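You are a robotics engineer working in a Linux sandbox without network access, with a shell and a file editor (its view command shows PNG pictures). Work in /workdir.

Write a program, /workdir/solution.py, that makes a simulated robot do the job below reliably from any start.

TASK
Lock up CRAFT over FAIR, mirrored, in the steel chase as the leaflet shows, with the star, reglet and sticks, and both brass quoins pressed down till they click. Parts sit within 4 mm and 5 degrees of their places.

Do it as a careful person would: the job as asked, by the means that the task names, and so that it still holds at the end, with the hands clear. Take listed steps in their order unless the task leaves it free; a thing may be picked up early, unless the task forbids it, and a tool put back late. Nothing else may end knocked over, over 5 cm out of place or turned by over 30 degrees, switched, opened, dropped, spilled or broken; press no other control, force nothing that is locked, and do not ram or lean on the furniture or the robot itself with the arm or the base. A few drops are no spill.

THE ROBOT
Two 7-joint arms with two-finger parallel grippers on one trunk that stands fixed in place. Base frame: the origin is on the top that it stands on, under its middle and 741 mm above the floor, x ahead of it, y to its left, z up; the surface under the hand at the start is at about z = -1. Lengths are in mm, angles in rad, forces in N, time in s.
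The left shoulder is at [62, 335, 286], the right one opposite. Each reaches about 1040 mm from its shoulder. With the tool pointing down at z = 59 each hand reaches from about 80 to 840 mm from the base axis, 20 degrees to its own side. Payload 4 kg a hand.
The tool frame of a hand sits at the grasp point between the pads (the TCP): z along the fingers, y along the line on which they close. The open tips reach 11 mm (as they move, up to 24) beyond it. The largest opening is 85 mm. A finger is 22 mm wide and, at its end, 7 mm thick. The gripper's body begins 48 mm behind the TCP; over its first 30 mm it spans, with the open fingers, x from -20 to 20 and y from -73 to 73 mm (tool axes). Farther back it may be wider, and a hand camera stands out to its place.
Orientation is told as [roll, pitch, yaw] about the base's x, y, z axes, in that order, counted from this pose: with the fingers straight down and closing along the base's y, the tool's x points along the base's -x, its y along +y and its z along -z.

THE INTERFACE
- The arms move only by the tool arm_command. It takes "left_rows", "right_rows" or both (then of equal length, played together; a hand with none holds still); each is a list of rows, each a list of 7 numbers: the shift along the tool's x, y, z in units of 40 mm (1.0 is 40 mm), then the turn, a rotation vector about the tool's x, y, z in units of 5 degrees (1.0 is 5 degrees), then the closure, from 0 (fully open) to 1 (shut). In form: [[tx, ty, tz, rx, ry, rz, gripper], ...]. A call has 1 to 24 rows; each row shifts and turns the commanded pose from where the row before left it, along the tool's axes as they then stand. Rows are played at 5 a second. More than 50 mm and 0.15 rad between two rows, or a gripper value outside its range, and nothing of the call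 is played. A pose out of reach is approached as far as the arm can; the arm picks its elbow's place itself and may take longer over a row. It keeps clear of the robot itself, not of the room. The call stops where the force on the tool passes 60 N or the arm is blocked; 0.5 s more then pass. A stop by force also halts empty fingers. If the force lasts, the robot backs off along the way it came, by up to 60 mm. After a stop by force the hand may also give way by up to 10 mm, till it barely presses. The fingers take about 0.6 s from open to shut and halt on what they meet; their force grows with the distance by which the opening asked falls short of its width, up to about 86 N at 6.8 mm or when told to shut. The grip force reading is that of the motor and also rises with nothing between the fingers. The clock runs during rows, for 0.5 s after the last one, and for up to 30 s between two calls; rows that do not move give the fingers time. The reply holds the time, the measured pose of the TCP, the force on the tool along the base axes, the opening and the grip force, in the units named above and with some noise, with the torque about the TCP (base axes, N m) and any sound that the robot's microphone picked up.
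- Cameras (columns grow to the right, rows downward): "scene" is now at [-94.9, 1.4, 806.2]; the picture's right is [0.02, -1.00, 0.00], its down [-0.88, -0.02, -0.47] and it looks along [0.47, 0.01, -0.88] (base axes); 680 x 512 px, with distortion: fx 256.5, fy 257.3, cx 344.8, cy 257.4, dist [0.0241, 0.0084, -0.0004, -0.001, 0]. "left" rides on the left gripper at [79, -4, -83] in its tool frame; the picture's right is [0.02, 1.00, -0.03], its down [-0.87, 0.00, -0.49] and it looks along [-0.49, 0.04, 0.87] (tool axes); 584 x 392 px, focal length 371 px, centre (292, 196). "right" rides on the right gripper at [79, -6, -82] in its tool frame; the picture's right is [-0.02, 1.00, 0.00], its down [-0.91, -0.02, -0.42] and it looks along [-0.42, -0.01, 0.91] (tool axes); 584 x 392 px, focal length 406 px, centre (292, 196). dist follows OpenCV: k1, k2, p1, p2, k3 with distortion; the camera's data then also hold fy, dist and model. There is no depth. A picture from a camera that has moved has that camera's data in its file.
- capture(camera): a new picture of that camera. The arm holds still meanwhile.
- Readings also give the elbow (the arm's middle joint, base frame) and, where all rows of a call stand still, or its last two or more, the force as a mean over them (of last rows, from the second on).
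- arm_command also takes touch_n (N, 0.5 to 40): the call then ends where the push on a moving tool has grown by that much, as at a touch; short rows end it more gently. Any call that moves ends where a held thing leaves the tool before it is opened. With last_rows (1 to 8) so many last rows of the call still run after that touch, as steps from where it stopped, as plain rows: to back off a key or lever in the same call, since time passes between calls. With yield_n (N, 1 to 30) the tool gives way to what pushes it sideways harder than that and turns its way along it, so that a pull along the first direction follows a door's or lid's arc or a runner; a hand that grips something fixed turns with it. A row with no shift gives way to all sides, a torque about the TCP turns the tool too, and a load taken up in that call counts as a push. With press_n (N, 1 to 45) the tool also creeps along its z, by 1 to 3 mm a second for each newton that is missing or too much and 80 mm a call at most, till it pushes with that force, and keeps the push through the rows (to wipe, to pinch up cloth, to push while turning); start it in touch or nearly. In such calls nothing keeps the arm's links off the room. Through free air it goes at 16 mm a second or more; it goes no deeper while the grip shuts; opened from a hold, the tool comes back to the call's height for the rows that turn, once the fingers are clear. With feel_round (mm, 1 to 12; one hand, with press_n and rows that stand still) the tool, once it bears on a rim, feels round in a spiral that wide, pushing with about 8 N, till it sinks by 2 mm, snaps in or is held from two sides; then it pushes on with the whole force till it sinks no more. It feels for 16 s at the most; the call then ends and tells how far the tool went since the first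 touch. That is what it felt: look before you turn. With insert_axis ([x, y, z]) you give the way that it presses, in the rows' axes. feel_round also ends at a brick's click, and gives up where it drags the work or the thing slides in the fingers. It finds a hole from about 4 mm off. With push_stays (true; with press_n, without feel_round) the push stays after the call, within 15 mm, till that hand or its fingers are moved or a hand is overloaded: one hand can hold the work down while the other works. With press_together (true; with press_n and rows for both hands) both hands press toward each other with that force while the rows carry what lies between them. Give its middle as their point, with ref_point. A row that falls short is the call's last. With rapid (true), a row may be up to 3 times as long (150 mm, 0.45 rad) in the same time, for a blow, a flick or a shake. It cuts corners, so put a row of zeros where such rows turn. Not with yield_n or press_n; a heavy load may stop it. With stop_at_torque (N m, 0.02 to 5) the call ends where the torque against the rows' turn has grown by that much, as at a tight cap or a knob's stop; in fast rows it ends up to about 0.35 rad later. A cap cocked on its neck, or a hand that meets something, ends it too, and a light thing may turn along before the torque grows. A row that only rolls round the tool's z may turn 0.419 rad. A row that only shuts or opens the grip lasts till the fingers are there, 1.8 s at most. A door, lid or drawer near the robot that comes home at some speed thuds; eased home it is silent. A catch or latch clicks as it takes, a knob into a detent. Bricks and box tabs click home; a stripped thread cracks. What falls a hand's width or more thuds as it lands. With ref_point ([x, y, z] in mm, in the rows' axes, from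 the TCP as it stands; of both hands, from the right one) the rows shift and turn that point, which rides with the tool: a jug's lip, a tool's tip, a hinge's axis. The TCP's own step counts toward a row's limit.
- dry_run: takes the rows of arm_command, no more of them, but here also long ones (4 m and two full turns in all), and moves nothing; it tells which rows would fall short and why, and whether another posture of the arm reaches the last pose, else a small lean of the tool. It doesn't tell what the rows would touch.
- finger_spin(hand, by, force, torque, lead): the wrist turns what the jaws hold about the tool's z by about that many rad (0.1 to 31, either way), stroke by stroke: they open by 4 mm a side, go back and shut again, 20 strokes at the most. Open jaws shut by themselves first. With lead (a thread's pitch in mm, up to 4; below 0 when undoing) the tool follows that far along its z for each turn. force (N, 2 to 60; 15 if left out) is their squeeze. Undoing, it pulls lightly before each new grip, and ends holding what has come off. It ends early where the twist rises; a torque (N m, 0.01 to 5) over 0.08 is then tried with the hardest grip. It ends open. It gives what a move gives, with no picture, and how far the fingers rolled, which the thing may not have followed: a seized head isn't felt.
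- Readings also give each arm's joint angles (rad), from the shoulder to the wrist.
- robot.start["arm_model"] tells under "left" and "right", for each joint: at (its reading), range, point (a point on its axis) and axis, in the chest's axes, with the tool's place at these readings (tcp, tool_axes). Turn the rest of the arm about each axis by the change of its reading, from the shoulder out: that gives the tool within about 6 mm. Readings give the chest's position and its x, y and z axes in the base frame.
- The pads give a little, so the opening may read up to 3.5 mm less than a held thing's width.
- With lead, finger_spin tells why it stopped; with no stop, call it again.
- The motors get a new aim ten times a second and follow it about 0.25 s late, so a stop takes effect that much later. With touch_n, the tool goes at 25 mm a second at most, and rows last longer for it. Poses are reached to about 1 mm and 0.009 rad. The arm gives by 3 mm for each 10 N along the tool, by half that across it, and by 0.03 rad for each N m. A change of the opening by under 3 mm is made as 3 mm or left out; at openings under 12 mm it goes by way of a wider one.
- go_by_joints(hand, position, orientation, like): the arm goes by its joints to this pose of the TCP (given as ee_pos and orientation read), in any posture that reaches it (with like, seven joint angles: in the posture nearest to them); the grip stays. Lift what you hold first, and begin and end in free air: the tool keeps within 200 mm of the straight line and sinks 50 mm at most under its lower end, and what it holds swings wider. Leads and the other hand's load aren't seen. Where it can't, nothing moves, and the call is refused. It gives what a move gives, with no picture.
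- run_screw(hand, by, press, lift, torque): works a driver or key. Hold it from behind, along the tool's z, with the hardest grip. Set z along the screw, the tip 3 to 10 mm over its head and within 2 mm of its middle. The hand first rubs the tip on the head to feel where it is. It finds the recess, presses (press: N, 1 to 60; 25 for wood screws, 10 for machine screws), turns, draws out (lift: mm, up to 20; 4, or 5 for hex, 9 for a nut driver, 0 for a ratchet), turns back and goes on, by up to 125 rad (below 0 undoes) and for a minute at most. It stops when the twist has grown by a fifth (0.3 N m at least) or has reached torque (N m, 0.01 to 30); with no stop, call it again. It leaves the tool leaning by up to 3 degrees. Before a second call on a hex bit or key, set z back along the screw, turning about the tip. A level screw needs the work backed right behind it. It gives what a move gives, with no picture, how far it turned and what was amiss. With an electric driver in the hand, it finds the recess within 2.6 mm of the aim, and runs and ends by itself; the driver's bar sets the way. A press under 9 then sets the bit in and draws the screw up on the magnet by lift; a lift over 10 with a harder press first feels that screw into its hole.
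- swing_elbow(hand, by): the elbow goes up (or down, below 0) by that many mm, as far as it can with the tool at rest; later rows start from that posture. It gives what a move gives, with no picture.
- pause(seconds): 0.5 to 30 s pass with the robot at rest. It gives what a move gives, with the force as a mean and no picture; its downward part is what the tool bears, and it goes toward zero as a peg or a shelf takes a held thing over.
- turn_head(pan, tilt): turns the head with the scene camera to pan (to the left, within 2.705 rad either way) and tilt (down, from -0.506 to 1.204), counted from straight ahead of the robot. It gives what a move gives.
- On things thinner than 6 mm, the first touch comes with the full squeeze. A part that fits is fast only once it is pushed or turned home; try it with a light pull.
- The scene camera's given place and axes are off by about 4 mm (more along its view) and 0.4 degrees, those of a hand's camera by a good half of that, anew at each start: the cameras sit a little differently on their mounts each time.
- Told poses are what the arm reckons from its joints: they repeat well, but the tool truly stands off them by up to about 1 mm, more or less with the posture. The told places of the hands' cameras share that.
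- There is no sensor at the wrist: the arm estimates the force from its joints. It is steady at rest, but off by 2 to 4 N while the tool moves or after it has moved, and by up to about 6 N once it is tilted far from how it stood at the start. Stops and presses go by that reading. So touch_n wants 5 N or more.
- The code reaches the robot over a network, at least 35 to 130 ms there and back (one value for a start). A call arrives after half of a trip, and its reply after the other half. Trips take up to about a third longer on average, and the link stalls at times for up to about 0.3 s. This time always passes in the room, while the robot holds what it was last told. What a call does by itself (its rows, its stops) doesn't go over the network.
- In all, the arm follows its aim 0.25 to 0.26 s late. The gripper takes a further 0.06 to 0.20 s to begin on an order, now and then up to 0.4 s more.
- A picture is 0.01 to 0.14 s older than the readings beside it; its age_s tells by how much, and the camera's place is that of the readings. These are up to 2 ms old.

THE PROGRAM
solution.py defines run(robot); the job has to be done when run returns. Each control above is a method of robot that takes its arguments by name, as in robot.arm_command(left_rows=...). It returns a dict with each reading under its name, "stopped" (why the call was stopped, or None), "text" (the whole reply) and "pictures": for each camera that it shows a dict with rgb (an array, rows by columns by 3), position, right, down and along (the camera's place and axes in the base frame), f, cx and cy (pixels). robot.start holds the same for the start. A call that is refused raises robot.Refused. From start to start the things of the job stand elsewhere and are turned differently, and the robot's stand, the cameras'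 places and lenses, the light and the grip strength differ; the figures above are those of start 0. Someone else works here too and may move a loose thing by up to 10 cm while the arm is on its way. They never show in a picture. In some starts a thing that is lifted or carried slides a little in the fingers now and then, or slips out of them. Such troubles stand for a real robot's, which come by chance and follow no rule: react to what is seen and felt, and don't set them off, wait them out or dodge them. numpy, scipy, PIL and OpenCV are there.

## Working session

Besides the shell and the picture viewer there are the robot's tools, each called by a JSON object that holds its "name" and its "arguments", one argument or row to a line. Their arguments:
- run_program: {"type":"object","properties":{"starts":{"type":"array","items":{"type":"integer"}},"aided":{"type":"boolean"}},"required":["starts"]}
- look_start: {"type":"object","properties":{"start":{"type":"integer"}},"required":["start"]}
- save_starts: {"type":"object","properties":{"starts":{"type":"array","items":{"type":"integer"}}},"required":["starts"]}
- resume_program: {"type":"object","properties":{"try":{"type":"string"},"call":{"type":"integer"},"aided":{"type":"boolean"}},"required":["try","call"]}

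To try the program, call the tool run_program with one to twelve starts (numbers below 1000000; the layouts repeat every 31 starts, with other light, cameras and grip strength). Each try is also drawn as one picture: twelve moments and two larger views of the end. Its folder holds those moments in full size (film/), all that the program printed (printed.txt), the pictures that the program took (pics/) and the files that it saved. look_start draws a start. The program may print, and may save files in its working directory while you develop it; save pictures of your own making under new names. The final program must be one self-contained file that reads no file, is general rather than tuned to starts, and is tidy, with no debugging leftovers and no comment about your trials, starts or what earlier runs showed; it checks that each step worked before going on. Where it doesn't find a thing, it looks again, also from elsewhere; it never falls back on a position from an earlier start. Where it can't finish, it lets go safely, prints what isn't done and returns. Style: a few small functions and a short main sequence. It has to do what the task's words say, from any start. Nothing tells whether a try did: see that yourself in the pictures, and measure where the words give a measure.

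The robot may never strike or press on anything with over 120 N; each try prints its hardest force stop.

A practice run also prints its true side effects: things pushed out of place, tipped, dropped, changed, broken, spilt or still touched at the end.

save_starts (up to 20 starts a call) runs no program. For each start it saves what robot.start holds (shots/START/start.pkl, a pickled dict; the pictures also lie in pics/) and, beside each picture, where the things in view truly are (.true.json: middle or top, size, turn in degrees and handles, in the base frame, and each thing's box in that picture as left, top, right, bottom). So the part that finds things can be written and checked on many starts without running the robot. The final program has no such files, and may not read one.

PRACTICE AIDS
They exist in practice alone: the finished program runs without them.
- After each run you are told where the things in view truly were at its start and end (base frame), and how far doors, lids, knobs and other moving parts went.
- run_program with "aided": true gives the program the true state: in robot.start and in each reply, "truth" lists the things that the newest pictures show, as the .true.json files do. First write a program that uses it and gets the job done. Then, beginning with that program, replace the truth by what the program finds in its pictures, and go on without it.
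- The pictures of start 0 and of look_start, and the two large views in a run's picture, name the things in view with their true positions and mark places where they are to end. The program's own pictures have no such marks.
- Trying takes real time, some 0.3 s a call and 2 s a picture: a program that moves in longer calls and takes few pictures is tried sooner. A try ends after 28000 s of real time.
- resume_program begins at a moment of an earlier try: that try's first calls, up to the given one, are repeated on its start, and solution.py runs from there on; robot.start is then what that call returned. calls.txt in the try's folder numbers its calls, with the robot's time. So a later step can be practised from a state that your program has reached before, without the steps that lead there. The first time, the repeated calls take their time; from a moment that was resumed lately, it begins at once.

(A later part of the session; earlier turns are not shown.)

```bash
cd /workdir && ls runs src && tail -n +90 runs/010_start5/log.txt | cut -c1-250
```

```text
runs:
002_start1
004_start0
005_start0
006_start0
007_start10
007_start4
008_start16
008_start2
008_start20
008_start28
008_start5
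008_start7
009_start5
010_start5

src:
a_head.py
b_picture.py
c_edges.py
d_parts.py
d_see.py
e_hand.py
f_plan.py
g_bench.py
h_grip.py
i_job.py
z_log.py
   dry left left hand would fall short: row 6, 7, 8, 9, 10, 11 (row 6: the arm would meet the other arm; short by 113.0 mm and 0.593 rad; another posture of the arm reaches the last pose)
  plan [('right', [163.0, -114.0, 29.0, 206.0, 0.0, -15.0], np.float64(30.7), [365.0, -140.0, 29.0, 210.0, 0.0, -15.0])]
   gap 30.8 30.7 46.2 [ 2.5 -1.3 -1.3] [0.23 0.1  0.11]
  plan [('right', [360.0, -143.0, 35.0, 300.0, 0.0, 0.0], np.float64(44.0), [370.0, -14.0, 76.0, 274.0, 0.0, 0.0])]
   saw [('C', [361, -143, 300, 0, 0], 165, True, ('S', 59))]
  plan [('right', [361.0, -143.0, 34.0, 300.0, 0.0, 0.0], np.float64(44.0), [370.0, -14.0, 76.0, 274.0, 0.0, 0.0])]
   gap 44.0 44.0 46.1 [ 2.   0.3 -1. ] [-0.22  0.02  0.17]
   held [ 0.66  0.66 -1.5 ] 1.027 121
   chase [-0.32  0.38  0.06] 0.5
   slide True [ 0.39  1.28 -0.2 ]
   slide True [-0.33 -1.88 -0.9 ]
   slide True [-1.46 -0.9  -0.4 ]
   slide True [-2.    0.13 -1.2 ]
   chase [ 0.39 -0.22 -0.07] 0.91
   CHECK C [ 1.42 -0.05  0.5 ] 86
reglet 0 336.2
  plan [('right', [251.0, 324.0, 34.0, 270.0, 0.0, 0.0], np.float64(8.8), [319.0, 44.0, 77.0, 274.0, 0.0, 0.0])]
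   saw [('reglet', [252, 323, 90, 0, 0], 226, True, ('I', 214)), ('short stick', [109, 333, 90, 0, 0], 66, False, ('star', 21))]
  plan [('right', [252.0, 323.0, 34.0, 270.0, 0.0, 0.0], np.float64(8.8), [319.0, 44.0, 77.0, 274.0, 0.0, 0.0])]
   gap 8.8 8.8 73.1 [1.2 1.1 0.7] [ 1.   -0.07  0.56]
   held [-2.99  0.94  0.  ] 1.0 118
   chase [-0.7   0.66  0.19] 0.4
   slide True [ 1.26  0.92 -2.2 ]
   slide True [ 1.26  0.82 -2.3 ]
   slide True [ 2.21  0.16 -0.2 ]
   slide True [ 0.9   0.04 -0.5 ]
   push True True [-2.7 -0.4  0. ]
   chase [-0.73  0.15  0.06] 0.77
   CHECK reglet [ 0.46  0.39 -0.  ] 98
star 0 372.6
  plan [('left', [423.0, 430.0, 34.0, 158.0, 0.0, 0.0], np.float64(44.0), [308.0, 103.0, 76.0, 94.0, 0.0, 0.0])]
   saw [('star', [422, 431, 158, 0, 0], 258, True, ('O', 134))]
  plan [('left', [422.0, 431.0, 34.0, 158.0, 0.0, 0.0], np.float64(44.0), [308.0, 103.0, 76.0, 94.0, 0.0, 0.0])]
   gap 44.0 44.0 46.1 [-1.1  0.2  0.9] [-0.12  0.02  0.45]
   held [-0.08 -0.6   0.5 ] 0.927 159
   chase [-1.02  0.25  0.03] 0.57
   slide True [-0.5  -1.47 -1.1 ]
   slide True [-0.91 -3.15 -0.1 ]
   slide True [ 0.25 -2.22 -0.5 ]
   slide True [-0.48 -1.17 -0.2 ]
   chase [0.08 1.01 0.06] 0.71
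   CHECK star [ 2.51 -1.03  0.  ] 167
R 0 405.1
  plan [('left', [237.0, 430.0, 25.0, 148.0, 0.0, -30.0], np.float64(44.0), [278.0, 213.0, 26.0, 150.0, 0.0, -30.0])]
   saw [('R', [228, 436, 148, 0, 0], 189, True, ('F', 57))]
  plan [('left', [238.0, 430.0, 25.0, 148.0, 0.0, -30.0], np.float64(44.0), [278.0, 213.0, 26.0, 150.0, 0.0, -30.0])]
   gap 44.0 44.0 45.5 [-0.9  1.5  0.2] [-0.14 -0.16  1.22]
   dry right right hand would fall short: row 6, 7, 8, 9, 10, 11, 12, 13, 14, 15 (row 6: the arm would meet the other arm; short by 80.0 mm and 0.0 rad; another posture of the arm reaches the last pose)
   dry right right hand would fall short: row 6, 7, 8, 9, 10, 11, 12, 13, 14, 15 (row 6: the arm would meet the other arm; short by 117.0 mm and 0.367 rad; another posture of the arm reaches the last pose)
  plan [('left', [274.0, 215.0, 28.0, 150.0, 0.0, -15.0], np.float64(44.0), [274.0, 215.0, 28.0, 150.0, 0.0, -15.0])]
   saw [('R', [270, 218, 150, 0, 0], 185, True, ('F', 58))]
   dry right right hand would fall short: row 7, 8, 9, 10, 11, 12 (row 7: the arm would meet the other arm; short by 97.0 mm and 0.017 rad; another posture of the arm reaches the last pose)
   dry right right hand would fall short: row 7, 8, 9, 10, 11, 12, 13 (row 7: the arm would meet the other arm; short by 93.0 mm and 0.279 rad; another posture of the arm reaches the last pose)
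  plan [('left', [275.0, 215.0, 27.0, 150.0, 0.0, -15.0], np.float64(44.0), [274.0, 215.0, 28.0, 150.0, 0.0, -15.0])]
   gap 44.0 44.0 46.1 [-1.   1.6  2.1] [ 0.45 -0.56 -0.28]
   dry right right hand would fall short: row 6, 7, 8, 9, 10, 11, 12, 13, 14, 15 (row 6: the arm would meet the other arm; short by 13.0 mm and 0.0 rad; another posture of the arm reaches the last pose)
   dry right right hand would fall short: row 6, 7, 8, 9, 10, 11, 12, 13, 14, 15 (row 6: the arm would meet the other arm; short by 13.0 mm and 0.035 rad; another posture of the arm reaches the last pose)
  plan [('left', [274.0, 215.0, 28.0, 150.0, 0.0, -15.0], np.float64(44.0), [274.0, 215.0, 28.0, 150.0, 0.0, -15.0])]
   saw [('R', [268, 219, 150, 0, 0], 190, True, ('F', 66))]
   dry right right hand would fall short: row 7, 8, 9, 10, 11, 12, 13 (row 7: the arm would meet the other arm; short by 98.0 mm and 0.017 rad; another posture of the arm reaches the last pose)
   dry right right hand would fall short: row 7, 8, 9, 10, 11, 12, 13 (row 7: the arm would meet the other arm; short by 93.0 mm and 0.279 rad; another posture of the arm reaches the last pose)
  plan [('left', [273.0, 216.0, 27.0, 150.0, 0.0, -15.0], np.float64(44.0), [274.0, 215.0, 28.0, 150.0, 0.0, -15.0])]
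   gap 44.0 44.0 46.0 [-0.7  0.8  0.5] [-0.48  0.    0.02]
   dry right right hand would fall short: row 6, 7, 8, 9, 10, 11, 12, 13, 14, 15 (row 6: the arm would meet the other arm; short by 14.0 mm and 0.0 rad; another posture of the arm reaches the last pose)
   dry right right hand would fall short: row 6, 7, 8, 9, 10, 11, 12, 13, 14, 15 (row 6: the arm would meet the other arm; short by 14.0 mm and 0.052 rad; another posture of the arm reaches the last pose)
  plan [('left', [274.0, 215.0, 28.0, 150.0, 0.0, -15.0], np.float64(44.0), [274.0, 215.0, 28.0, 150.0, 0.0, -15.0])]
   saw [('R', [268, 218, 150, 0, 0], 185, True, ('F', 64))]
   dry right right hand would fall short: row 7, 8, 9, 10, 11, 12, 13 (row 7: the arm would meet the other arm; short by 97.0 mm and 0.017 rad; another posture of the arm reaches the last pose)
   dry right right hand would fall short: row 7, 8, 9, 10, 11, 12, 13 (row 7: the arm would meet the other arm; short by 91.0 mm and 0.279 rad; another posture of the arm reaches the last pose)
  plan [('left', [273.0, 215.0, 27.0, 150.0, 0.0, -15.0], np.float64(44.0), [274.0, 215.0, 28.0, 150.0, 0.0, -15.0])]
   gap 44.0 44.0 45.9 [-1.9  0.  -0.3] [ 0.06 -0.1   0.52]
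TROUBLE the R does not come to lie handily
R 1 491.6
   dry right right hand would fall short: row 6, 7, 8, 9, 10, 11, 12, 13, 14, 15 (row 6: the arm would meet the other arm; short by 39.0 mm and 0.0 rad; another posture of the arm reaches the last pose)
   dry right right hand would fall short: row 6, 7, 8, 9, 10, 11, 12, 13, 14 (row 6: the arm would meet the other arm; short by 34.0 mm and 0.105 rad; another posture of the arm reaches the last pose)
  plan [('left', [274.0, 215.0, 28.0, 150.0, 0.0, -15.0], np.float64(44.0), [274.0, 215.0, 28.0, 150.0, 0.0, -15.0])]
   saw [('R', [268, 219, 150, 0, 0], 188, True, ('F', 64))]
   dry right right hand would fall short: row 7, 8, 9, 10, 11, 12, 13 (row 7: the arm would meet the other arm; short by 98.0 mm and 0.017 rad; another posture of the arm reaches the last pose)
   dry right right hand would fall short: row 7, 8, 9, 10, 11, 12, 13 (row 7: the arm would meet the other arm; short by 93.0 mm and 0.279 rad; another posture of the arm reaches the last pose)
  plan [('left', [273.0, 216.0, 27.0, 150.0, 0.0, -15.0], np.float64(44.0), [274.0, 215.0, 28.0, 150.0, 0.0, -15.0])]
   gap 44.0 44.0 46.2 [-1.3  0.5  1.3] [-0.14 -0.06  0.52]
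   dry right right hand would fall short: row 6, 7, 8, 9, 10, 11, 12, 13, 14, 15 (row 6: the arm would meet the other arm; short by 14.0 mm and 0.0 rad; another posture of the arm reaches the last pose)
   dry right right hand would fall short: row 6, 7, 8, 9, 10, 11, 12, 13, 14, 15 (row 6: the arm would meet the other arm; short by 14.0 mm and 0.052 rad; another posture of the arm reaches the last pose)
  plan [('left', [274.0, 215.0, 28.0, 150.0, 0.0, -15.0], np.float64(44.0), [274.0, 215.0, 28.0, 150.0, 0.0, -15.0])]
   saw [('R', [268, 218, 150, 0, 0], 188, True, ('F', 67))]
   dry right right hand would fall short: row 7, 8, 9, 10, 11, 12, 13 (row 7: the arm would meet the other arm; short by 98.0 mm and 0.017 rad; another posture of the arm reaches the last pose)
   dry right right hand would fall short: row 7, 8, 9, 10, 11, 12, 13 (row 7: the arm would meet the other arm; short by 93.0 mm and 0.279 rad; another posture of the arm reaches the last pose)
  plan [('left', [273.0, 216.0, 27.0, 150.0, 0.0, -15.0], np.float64(44.0), [274.0, 215.0, 28.0, 150.0, 0.0, -15.0])]
   gap 44.0 44.0 46.2 [-3.1  0.   0. ] [-0.57  0.77  0.32]
   dry right right hand would fall short: row 6, 7, 8, 9, 10, 11, 12, 13, 14, 15 (row 6: the arm would meet the other arm; short by 14.0 mm and 0.0 rad; another posture of the arm reaches the last pose)
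   dry right right hand would fall short: row 6, 7, 8, 9, 10, 11, 12, 13, 14, 15 (row 6: the arm would meet the other arm; short by 14.0 mm and 0.052 rad; another posture of the arm reaches the last pose)
  plan [('left', [274.0, 215.0, 28.0, 150.0, 0.0, -15.0], np.float64(44.0), [274.0, 215.0, 28.0, 150.0, 0.0, -15.0])]
   saw [('R', [269, 218, 150, 0, 0], 193, True, ('F', 65))]
   dry right right hand would fall short: row 7, 8, 9, 10, 11, 12, 13 (row 7: the arm would meet the other arm; short by 97.0 mm and 0.017 rad; another posture of the arm reaches the last pose)
   dry right right hand would fall short: row 7, 8, 9, 10, 11, 12, 13 (row 7: the arm would meet the other arm; short by 91.0 mm and 0.279 rad; another posture of the arm reaches the last pose)
  plan [('left', [274.0, 216.0, 27.0, 150.0, 0.0, -15.0], np.float64(44.0), [274.0, 215.0, 28.0, 150.0, 0.0, -15.0])]
   gap 44.0 44.0 46.8 [-1.9  0.5  0.4] [-0.51  0.1   0.52]
   dry right right hand would fall short: row 6, 7, 8, 9, 10, 11, 12, 13, 14, 15 (row 6: the arm would meet the other arm; short by 14.0 mm and 0.0 rad; another posture of the arm reaches the last pose)
   dry right right hand would fall short: row 6, 7, 8, 9, 10, 11, 12, 13, 14, 15 (row 6: the arm would meet the other arm; short by 14.0 mm and 0.052 rad; another posture of the arm reaches the last pose)
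  plan [('left', [274.0, 215.0, 28.0, 150.0, 0.0, -15.0], np.float64(44.0), [274.0, 215.0, 28.0, 150.0, 0.0, -15.0])]
   saw [('R', [268, 218, 150, 0, 0], 186, True, ('F', 59))]
   dry right right hand would fall short: row 7, 8, 9, 10, 11, 12, 13 (row 7: the arm would meet the other arm; short by 95.0 mm and 0.017 rad; another posture of the arm reaches the last pose)
   dry right right hand would fall short: row 7, 8, 9, 10, 11, 12, 13 (row 7: the arm would meet the other arm; short by 91.0 mm and 0.279 rad; another posture of the arm reaches the last pose)
  plan [('left', [273.0, 215.0, 27.0, 150.0, 0.0, -15.0], np.float64(44.0), [274.0, 215.0, 28.0, 150.0, 0.0, -15.0])]
   gap 44.0 44.0 46.1 [-1.5 -0.2  1.3] [0.29 0.19 0.12]
TROUBLE the R does not come to lie handily
R 2 571.7
   dry right right hand would fall short: row 6, 7, 8, 9, 10, 11, 12, 13, 14, 15 (row 6: the arm would meet the other arm; short by 39.0 mm and 0.0 rad; another posture of the arm reaches the last pose)
   dry right right hand would fall short: row 6, 7, 8, 9, 10, 11, 12, 13, 14, 15 (row 6: the arm would meet the other arm; short by 34.0 mm and 0.105 rad; another posture of the arm reaches the last pose)
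  plan [('left', [274.0, 215.0, 28.0, 150.0, 0.0, -15.0], np.float64(44.0), [274.0, 215.0, 28.0, 150.0, 0.0, -15.0])]
   saw [('R', [268, 219, 150, 0, 0], 188, True, ('F', 65))]
   dry right right hand would fall short: row 7, 8, 9, 10, 11, 12, 13 (row 7: the arm would meet the other arm; short by 97.0 mm and 0.017 rad; another posture of the arm reaches the last pose)
   dry right right hand would fall short: row 7, 8, 9, 10, 11, 12, 13 (row 7: the arm would meet the other arm; short by 93.0 mm and 0.279 rad; another posture of the arm reaches the last pose)
  plan [('left', [273.0, 216.0, 27.0, 150.0, 0.0, -15.0], np.float64(44.0), [274.0, 215.0, 28.0, 150.0, 0.0, -15.0])]
   gap 44.0 44.0 45.7 [-2.8  1.1  1.6] [-0.08  0.12  0.02]
   dry right right hand would fall short: row 6, 7, 8, 9, 10, 11, 12, 13, 14, 15 (row 6: the arm would meet the other arm; short by 14.0 mm and 0.0 rad; another posture of the arm reaches the last pose)
   dry right right hand would fall short: row 6, 7, 8, 9, 10, 11, 12, 13, 14, 15 (row 6: the arm would meet the other arm; short by 14.0 mm and 0.052 rad; another posture of the arm reaches the last pose)
  plan [('left', [274.0, 215.0, 28.0, 150.0, 0.0, -15.0], np.float64(44.0), [274.0, 215.0, 28.0, 150.0, 0.0, -15.0])]
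   saw [('R', [268, 219, 150, 0, 0], 194, True, ('F', 69))]
   dry right right hand would fall short: row 7, 8, 9, 10, 11, 12, 13 (row 7: the arm would meet the other arm; short by 97.0 mm and 0.017 rad; another posture of the arm reaches the last pose)
   dry right right hand would fall short: row 7, 8, 9, 10, 11, 12, 13 (row 7: the arm would meet the other arm; short by 91.0 mm and 0.279 rad; another posture of the arm reaches the last pose)
  plan [('left', [273.0, 216.0, 27.0, 150.0, 0.0, -15.0], np.float64(44.0), [274.0, 215.0, 28.0, 150.0, 0.0, -15.0])]
   gap 44.0 44.0 45.7 [-2.7 -0.3  0.3] [-0.04  0.16  0.62]
   dry right right hand would fall short: row 6, 7, 8, 9, 10, 11, 12, 13, 14, 15 (row 6: the arm would meet the other arm; short by 14.0 mm and 0.0 rad; another posture of the arm reaches the last pose)
   dry right right hand would fall short: row 6, 7, 8, 9, 10, 11, 12, 13, 14, 15 (row 6: the arm would meet the other arm; short by 14.0 mm and 0.052 rad; another posture of the arm reaches the last pose)
  plan [('left', [274.0, 215.0, 28.0, 150.0, 0.0, -15.0], np.float64(44.0), [274.0, 215.0, 28.0, 150.0, 0.0, -15.0])]
   saw [('R', [269, 218, 150, 0, 0], 182, True, ('F', 56))]
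   dry right right hand would fall short: row 7, 8, 9, 10, 11, 12, 13 (row 7: the arm would meet the other arm; short by 95.0 mm and 0.017 rad; another posture of the arm reaches the last pose)
   dry right right hand would fall short: row 7, 8, 9, 10, 11, 12, 13 (row 7: the arm would meet the other arm; short by 91.0 mm and 0.279 rad; another posture of the arm reaches the last pose)
  plan [('left', [274.0, 215.0, 27.0, 150.0, 0.0, -15.0], np.float64(44.0), [274.0, 215.0, 28.0, 150.0, 0.0, -15.0])]
   gap 44.0 44.0 45.4 [-1.1 -0.6 -0.5] [0.44 0.09 0.62]
   dry right right hand would fall short: row 6, 7, 8, 9, 10, 11, 12, 13, 14, 15 (row 6: the arm would meet the other arm; short by 14.0 mm and 0.0 rad; another posture of the arm reaches the last pose)
   dry right right hand would fall short: row 6, 7, 8, 9, 10, 11, 12, 13, 14, 15 (row 6: the arm would meet the other arm; short by 14.0 mm and 0.052 rad; another posture of the arm reaches the last pose)
< truncated lines 163-213 >
...by 34.0 mm and 0.052 rad; no clear posture reaches the last pose from here; it does with the tool turned by [0.192, -0.175, 0.0] rad about th
   dry left uld fall short: row 6, 7, 8, 9, 10, 11, 12, 13, 14 (row 6: the arm would meet the other arm; short by 46.0 mm and 0.07 rad; no clear posture reaches the last pose from here; it does with the tool turned by [0.175, 0.192, 0.0] rad about th
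   dry left short: row 6, 7, 8, 9, 10, 11, 12, 13, 14, 15, 16 (row 6: the arm would meet the other arm; short by 45.0 mm and 0.07 rad; no clear posture reaches the last pose from here; it does with the tool turned by [-0.035, 0.524, 0.0] rad about th
   dry left short: row 6, 7, 8, 9, 10, 11, 12, 13, 14, 15, 16 (row 6: the arm would meet the other arm; short by 34.0 mm and 0.052 rad; no clear posture reaches the last pose from here; it does with the tool turned by [0.175, 0.192, 0.0] rad about th
   dry left short: row 6, 7, 8, 9, 10, 11, 12, 13, 14, 15, 16 (row 6: the arm would meet the other arm; short by 46.0 mm and 0.07 rad; no clear posture reaches the last pose from here; it does with the tool turned by [0.192, -0.175, 0.0] rad about th
  plan [('right', [285.0, -302.0, 28.0, 110.0, 0.0, -15.0], np.float64(13.2), [367.0, -143.0, 28.0, 180.0, 0.0, -15.0])]
   saw [('short stick', [283, -296, 111, 0, 0], 95, True, ('long stick', 69))]
   dry left left hand would fall short: row 7, 8, 9, 10 (row 7: the arm would meet the other arm; short by 71.0 mm and 0.105 rad; another posture of the arm reaches the last pose)
   dry left left hand would fall short: row 7, 8, 9, 10 (row 7: the arm would meet the other arm; short by 72.0 mm and 0.105 rad; another posture of the arm reaches the last pose)
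   dry left left hand would fall short: row 7, 8, 9, 10 (row 7: the arm would meet the other arm; short by 62.0 mm and 0.087 rad; another posture of the arm reaches the last pose)
   dry left left hand would fall short: row 7, 8, 9, 10 (row 7: the arm would meet the other arm; short by 71.0 mm and 0.105 rad; another posture of the arm reaches the last pose)
   dry left left hand would fall short: row 7, 8, 9, 10 (row 7: the arm would meet the other arm; short by 72.0 mm and 0.105 rad; another posture of the arm reaches the last pose)
   dry left left hand would fall short: row 7, 8, 9, 10, 11, 12, 13, 14, 15, 16 (row 7: the arm would meet the other arm; short by 62.0 mm and 0.087 rad; another posture of the arm reaches the last pose)
  plan [('right', [285.0, -302.0, 28.0, 111.0, 0.0, -15.0], np.float64(13.2), [367.0, -143.0, 28.0, 180.0, 0.0, -15.0])]
   gap 13.2 13.2 37.0 [0.4 0.2 1.2] [-0.19 -0.18  0.15]
  plan [('right', [360.0, -143.0, 34.0, 180.0, 0.0, 0.0], np.float64(13.2), [343.0, -36.0, 77.0, 184.0, 0.0, 0.0])]
   saw [('short stick', [361, -143, 0, 0, 0], 64, False, ('O', 23))]
TROUBLE no short stick is found
short stick 1 765.0
  search [ 370. -163.    0.]
   saw [('short stick', [362, -142, 179, 0, 0], 98, True, ('E', 66))]
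  plan [('right', [362.0, -142.0, 34.0, 179.0, 0.0, 0.0], np.float64(13.2), [343.0, -36.0, 77.0, 184.0, 0.0, 0.0])]
   saw [('short stick', [361, -143, 0, 0, 0], 71, True, ('long quoin', 37))]
  plan [('right', [361.0, -143.0, 34.0, 180.0, 0.0, 0.0], np.float64(13.2), [343.0, -36.0, 77.0, 184.0, 0.0, 0.0])]
   gap 13.2 13.2 46.8 [ 1.4  1.7 -0.3] [ 0.73 -0.19  0.06]
   held [ 0.72  0.06 -0.5 ] 1.0 58
   chase [-1.03  0.05  0.07] 0.73
   slide True [ 0.09  1.3  -0.8 ]
   slide True [ 0.89  1.24 -0.7 ]
   slide True [ 0.89  1.24 -0.7 ]
   slide True [-0.47  0.53 -0.9 ]
   chase [ 0.57  0.12 -0.04] 0.83
   CHECK short stick [ 0.92  5.78 -1.5 ] 91
long stick 0 790.6
  plan [('right', [465.0, 53.0, 34.0, 281.0, 0.0, 0.0], np.float64(13.2), [286.0, 35.0, 77.0, 274.0, 0.0, 0.0])]
   saw [('long stick', [466, 53, 101, 0, 0], 195, True, ('short stick', 83))]
  plan [('right', [466.0, 53.0, 34.0, 281.0, 0.0, 0.0], np.float64(13.2), [286.0, 35.0, 77.0, 274.0, 0.0, 0.0])]
   gap 13.2 13.2 49.0 [ 0.7 -0.8 -0.8] [ 0.05 -0.09  0.06]
   held [-11.29   0.79  -0.5 ] 1.0 97
   chase [1.03 0.07 0.07] 0.62
   slide True [0.56 0.86 7.  ]
   slide True [0.37 0.98 6.9 ]
   slide True [2.61 0.12 7.7 ]
   slide True [0.2  1.49 5.2 ]
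   chase [-0.03 -0.2  -0.19] 0.85
   CHECK long stick [-2.08 -3.73 -0.5 ] 150
short quoin 0 815.3
  plan [('right', [456.0, 323.0, 28.0, 211.0, 0.0, 45.0], np.float64(52.1), [288.0, -163.0, 23.0, 210.0, 0.0, -45.0])]
   saw [('short quoin', [469, 332, 300, 90, 0], 107, True, ('long quoin', 84))]
  plan [('right', [457.0, 324.0, 28.0, 210.0, 0.0, 45.0], np.float64(52.1), [288.0, -163.0, 23.0, 210.0, -0.0, -45.0])]
   gap 52.0 52.1 46.0 [-0.5  0.1 -1.4] [-0.02  0.26  0.45]
  plan [('right', [271.0, -173.0, 34.0, 120.0, 0.0, 0.0], np.float64(16.5), [350.0, -51.0, 77.0, 184.0, 0.0, 0.0])]
   saw [('short quoin', [270, -173, 120, 0, 0], 88, True, ('E', 47))]
  plan [('right', [270.0, -173.0, 33.0, 120.0, 0.0, 0.0], np.float64(16.5), [350.0, -51.0, 77.0, 184.0, 0.0, 0.0])]
   gap 16.8 16.5 55.6 [ 0.  -0.6  0.1] [-0.21  0.14 -0.19]
   held [-0.73 -0.06 -1.  ] 1.0 60
   chase [-1.45  0.05  0.  ] 0.67
   slide True [-1.19  1.68 -1.  ]
   slide True [-1.19  1.68 -1.  ]
   slide True [-1.19  1.68 -1.  ]
   slide True [-1.19  1.68 -1.  ]
   ! right stopped in row 9 (right hand): the force on the tool changed by as much as was asked; the commanded pose now lies on the row's line, as far along as the tool got []
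   touch 0.8997912364889302 [1.3 0.8 0.9]
   press -0.2002087635110641 [ 0.2 -1.8 21.6] clock: 867.5
left_ee_pos: [330.3, 540.3, 333.4]
left_orientation: [0.003, -0.002, -2.478]
left_wrist_force: [-1.0, 0.9, -0.7]
left_mean force: [-1.17, 0.82, -0.71]
left_torque: [0.14, -0.25, 0.22]
left_finger_gap: 84.8
left_grip_force: 0.0
left_joint angles: [0.346, 0.119, 1.152, 1.712, -0.115, 1.384, 0.162]
left_elbow: [116.1, 319.9, 703.0]
right_ee_pos: [348.6, -50.1, 45.8]
right_orientation: [-0.002, 0.003, -3.075]
right_wrist_force: [0.2, -1.8, 21.6]
right_mean force: [0.56, -1.33, 18.04]
right_torque: [-0.08, 0.63, -0.04]
right_finger_gap: 0.0
right_grip_force: 86.0
right_joint angles: [0.349, 0.723, -0.609, 1.984, 0.684, 0.644, -1.342]
right_elbow: [321.2, -242.0, 603.9]
right joints allow a turn about the tool's z of: [3.491, -4.887]
chest position: [-0.1, 0.0, 285.8]
chest axes: [[1.0, 0.0, 0.0002], [0.0, 1.0, 0.0], [-0.0002, 0.0, 1.0]]
head pan, tilt: [0.065, 1.058] ['stopped', 'text', 'clock', 'left_ee_pos', 'left_orientation', 'left_wrist_force', 'left_mean force', 'left_torque', 'left_finger_gap', 'left_grip_force', 'left_joint angles', 'left_elbow', 'right_ee_pos', 'right_orien
   press -0.3002087635110584 [-2.9 -5.2 40.4] clock: 869.5
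left_ee_pos: [330.2, 540.3, 333.5]
left_orientation: [0.005, -0.002, -2.478]
left_wrist_force: [-1.1, 0.9, -0.7]
left_mean force: [-1.14, 0.87, -0.7]
left_torque: [0.14, -0.26, 0.24]
left_finger_gap: 84.8
left_grip_force: 0.1
left_joint angles: [0.346, 0.119, 1.152, 1.712, -0.115, 1.384, 0.162]
left_elbow: [116.1, 319.9, 703.0]
right_ee_pos: [348.6, -49.9, 45.7]
right_orientation: [0.0, 0.005, -3.075]
right_wrist_force: [-2.9, -5.2, 40.4]
right_mean force: [-2.53, -4.78, 38.35]
right_torque: [-0.18, 0.73, -0.04]
right_finger_gap: 0.0
right_grip_force: 85.9
right_joint angles: [0.353, 0.723, -0.606, 1.984, 0.684, 0.642, -1.344]
right_elbow: [321.1, -241.1, 604.2]
right joints allow a turn about the tool's z of: [3.491, -4.887]
chest position: [-0.1, 0.0, 285.8]
chest axes: [[1.0, 0.0, 0.0005], [0.0, 1.0, -0.0001], [-0.0005, 0.0001, 1.0]]
head pan, tilt: [0.065, 1.058] ['stopped', 'text', 'clock', 'left_ee_pos', 'left_orientation', 'left_wrist_force', 'left_mean force', 'left_torque', 'left_finger_gap', 'left_grip_force', 'left_joint angles', 'left_elbow', 'right_ee_pos', 'right_orien
   chase [0.73 0.15 0.06] 0.56
   CHECK short quoin [-0.55 -1.35  1.5 ] 71
long quoin 0 872.9
   dry left t hand would fall short: row 11, 12, 13, 14 (row 11: the arm would meet the other arm; short by 112.0 mm and 0.733 rad; no clear posture reaches the last pose from here; it does with the tool turned by [-0.349, 0.192, -0.332] rad about th
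   dry left  hand would fall short: row 10, 11, 12, 13, 14 (row 10: the arm would meet the other arm; short by 11.0 mm and 0.07 rad; no clear posture reaches the last pose from here; it does with the tool turned by [0.175, -0.105, 0.157] rad about th
   dry left t hand would fall short: row 11, 12, 13, 14 (row 11: the arm would meet the other arm; short by 117.0 mm and 0.716 rad; no clear posture reaches the last pose from here; it does with the tool turned by [-0.175, -0.157, 0.105] rad about th
   dry left t hand would fall short: row 11, 12, 13, 14 (row 11: the arm would meet the other arm; short by 109.0 mm and 0.716 rad; no clear posture reaches the last pose from here; it does with the tool turned by [-0.349, 0.192, -0.332] rad about th
   dry left eft hand would fall short: row 10, 11, 12, 13, 14 (row 10: the arm would meet the other arm; short by 9.0 mm and 0.07 rad; no clear posture reaches the last pose from here; it does with the tool turned by [0.0, -0.192, 0.192] rad about th
   dry left t hand would fall short: row 11, 12, 13, 14 (row 11: the arm would meet the other arm; short by 115.0 mm and 0.716 rad; no clear posture reaches the last pose from here; it does with the tool turned by [-0.175, -0.157, 0.105] rad about th
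   dry left left hand would fall short: row 7, 8, 9, 10, 11, 12, 13, 14, 15 (row 7: the arm would meet the other arm; short by 51.0 mm and 0.052 rad; another posture of the arm reaches the last pose)
   dry left left hand would fall short: row 7, 8, 9, 10, 11, 12, 13, 14, 15 (row 7: the arm would meet the other arm; short by 75.0 mm and 0.087 rad; another posture of the arm reaches the last pose)
   dry left left hand would fall short: row 6, 7, 8, 9, 10, 11, 12, 13, 14, 15 (row 6: the arm would meet the other arm; short by 40.0 mm and 0.035 rad; another posture of the arm reaches the last pose)
   dry left left hand would fall short: row 7, 8, 9, 10, 11, 12, 13, 14, 15 (row 7: the arm would meet the other arm; short by 51.0 mm and 0.052 rad; another posture of the arm reaches the last pose)
TROUBLE the long quoin cannot be reached
long quoin 1 872.9
   dry left t hand would fall short: row 11, 12, 13, 14 (row 11: the arm would meet the other arm; short by 112.0 mm and 0.733 rad; no clear posture reaches the last pose from here; it does with the tool turned by [-0.349, 0.192, -0.332] rad about th
   dry left  hand would fall short: row 10, 11, 12, 13, 14 (row 10: the arm would meet the other arm; short by 11.0 mm and 0.07 rad; no clear posture reaches the last pose from here; it does with the tool turned by [0.175, -0.105, 0.157] rad about th
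   dry left t hand would fall short: row 11, 12, 13, 14 (row 11: the arm would meet the other arm; short by 117.0 mm and 0.716 rad; no clear posture reaches the last pose from here; it does with the tool turned by [-0.175, -0.157, 0.105] rad about th
   dry left t hand would fall short: row 11, 12, 13, 14 (row 11: the arm would meet the other arm; short by 109.0 mm and 0.716 rad; no clear posture reaches the last pose from here; it does with the tool turned by [-0.349, 0.192, -0.332] rad about th
   dry left eft hand would fall short: row 10, 11, 12, 13, 14 (row 10: the arm would meet the other arm; short by 9.0 mm and 0.07 rad; no clear posture reaches the last pose from here; it does with the tool turned by [0.0, -0.192, 0.192] rad about th
   dry left t hand would fall short: row 11, 12, 13, 14 (row 11: the arm would meet the other arm; short by 115.0 mm and 0.716 rad; no clear posture reaches the last pose from here; it does with the tool turned by [-0.175, -0.157, 0.105] rad about th
   dry left left hand would fall short: row 7, 8, 9, 10, 11, 12, 13, 14, 15 (row 7: the arm would meet the other arm; short by 51.0 mm and 0.052 rad; another posture of the arm reaches the last pose)
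   dry left left hand would fall short: row 7, 8, 9, 10, 11, 12, 13, 14, 15 (row 7: the arm would meet the other arm; short by 75.0 mm and 0.087 rad; another posture of the arm reaches the last pose)
   dry left left hand would fall short: row 6, 7, 8, 9, 10, 11, 12, 13, 14, 15 (row 6: the arm would meet the other arm; short by 40.0 mm and 0.035 rad; another posture of the arm reaches the last pose)
   dry left left hand would fall short: row 7, 8, 9, 10, 11, 12, 13, 14, 15 (row 7: the arm would meet the other arm; short by 51.0 mm and 0.052 rad; another posture of the arm reaches the last pose)
TROUBLE the long quoin cannot be reached
long quoin 2 872.9
   dry left t hand would fall short: row 11, 12, 13, 14 (row 11: the arm would meet the other arm; short by 112.0 mm and 0.733 rad; no clear posture reaches the last pose from here; it does with the tool turned by [-0.349, 0.192, -0.332] rad about th
   dry left  hand would fall short: row 10, 11, 12, 13, 14 (row 10: the arm would meet the other arm; short by 11.0 mm and 0.07 rad; no clear posture reaches the last pose from here; it does with the tool turned by [0.175, -0.105, 0.157] rad about th
   dry left t hand would fall short: row 11, 12, 13, 14 (row 11: the arm would meet the other arm; short by 117.0 mm and 0.716 rad; no clear posture reaches the last pose from here; it does with the tool turned by [-0.175, -0.157, 0.105] rad about th
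   dry left t hand would fall short: row 11, 12, 13, 14 (row 11: the arm would meet the other arm; short by 109.0 mm and 0.716 rad; no clear posture reaches the last pose from here; it does with the tool turned by [-0.349, 0.192, -0.332] rad about th
   dry left eft hand would fall short: row 10, 11, 12, 13, 14 (row 10: the arm would meet the other arm; short by 9.0 mm and 0.07 rad; no clear posture reaches the last pose from here; it does with the tool turned by [0.0, -0.192, 0.192] rad about th
   dry left t hand would fall short: row 11, 12, 13, 14 (row 11: the arm would meet the other arm; short by 115.0 mm and 0.716 rad; no clear posture reaches the last pose from here; it does with the tool turned by [-0.175, -0.157, 0.105] rad about th
   dry left left hand would fall short: row 7, 8, 9, 10, 11, 12, 13, 14, 15 (row 7: the arm would meet the other arm; short by 51.0 mm and 0.052 rad; another posture of the arm reaches the last pose)
   dry left left hand would fall short: row 7, 8, 9, 10, 11, 12, 13, 14, 15 (row 7: the arm would meet the other arm; short by 75.0 mm and 0.087 rad; another posture of the arm reaches the last pose)
   dry left left hand would fall short: row 6, 7, 8, 9, 10, 11, 12, 13, 14, 15 (row 6: the arm would meet the other arm; short by 40.0 mm and 0.035 rad; another posture of the arm reaches the last pose)
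   dry left left hand would fall short: row 7, 8, 9, 10, 11, 12, 13, 14, 15 (row 7: the arm would meet the other arm; short by 51.0 mm and 0.052 rad; another posture of the arm reaches the last pose)
TROUBLE the long quoin cannot be reached
```

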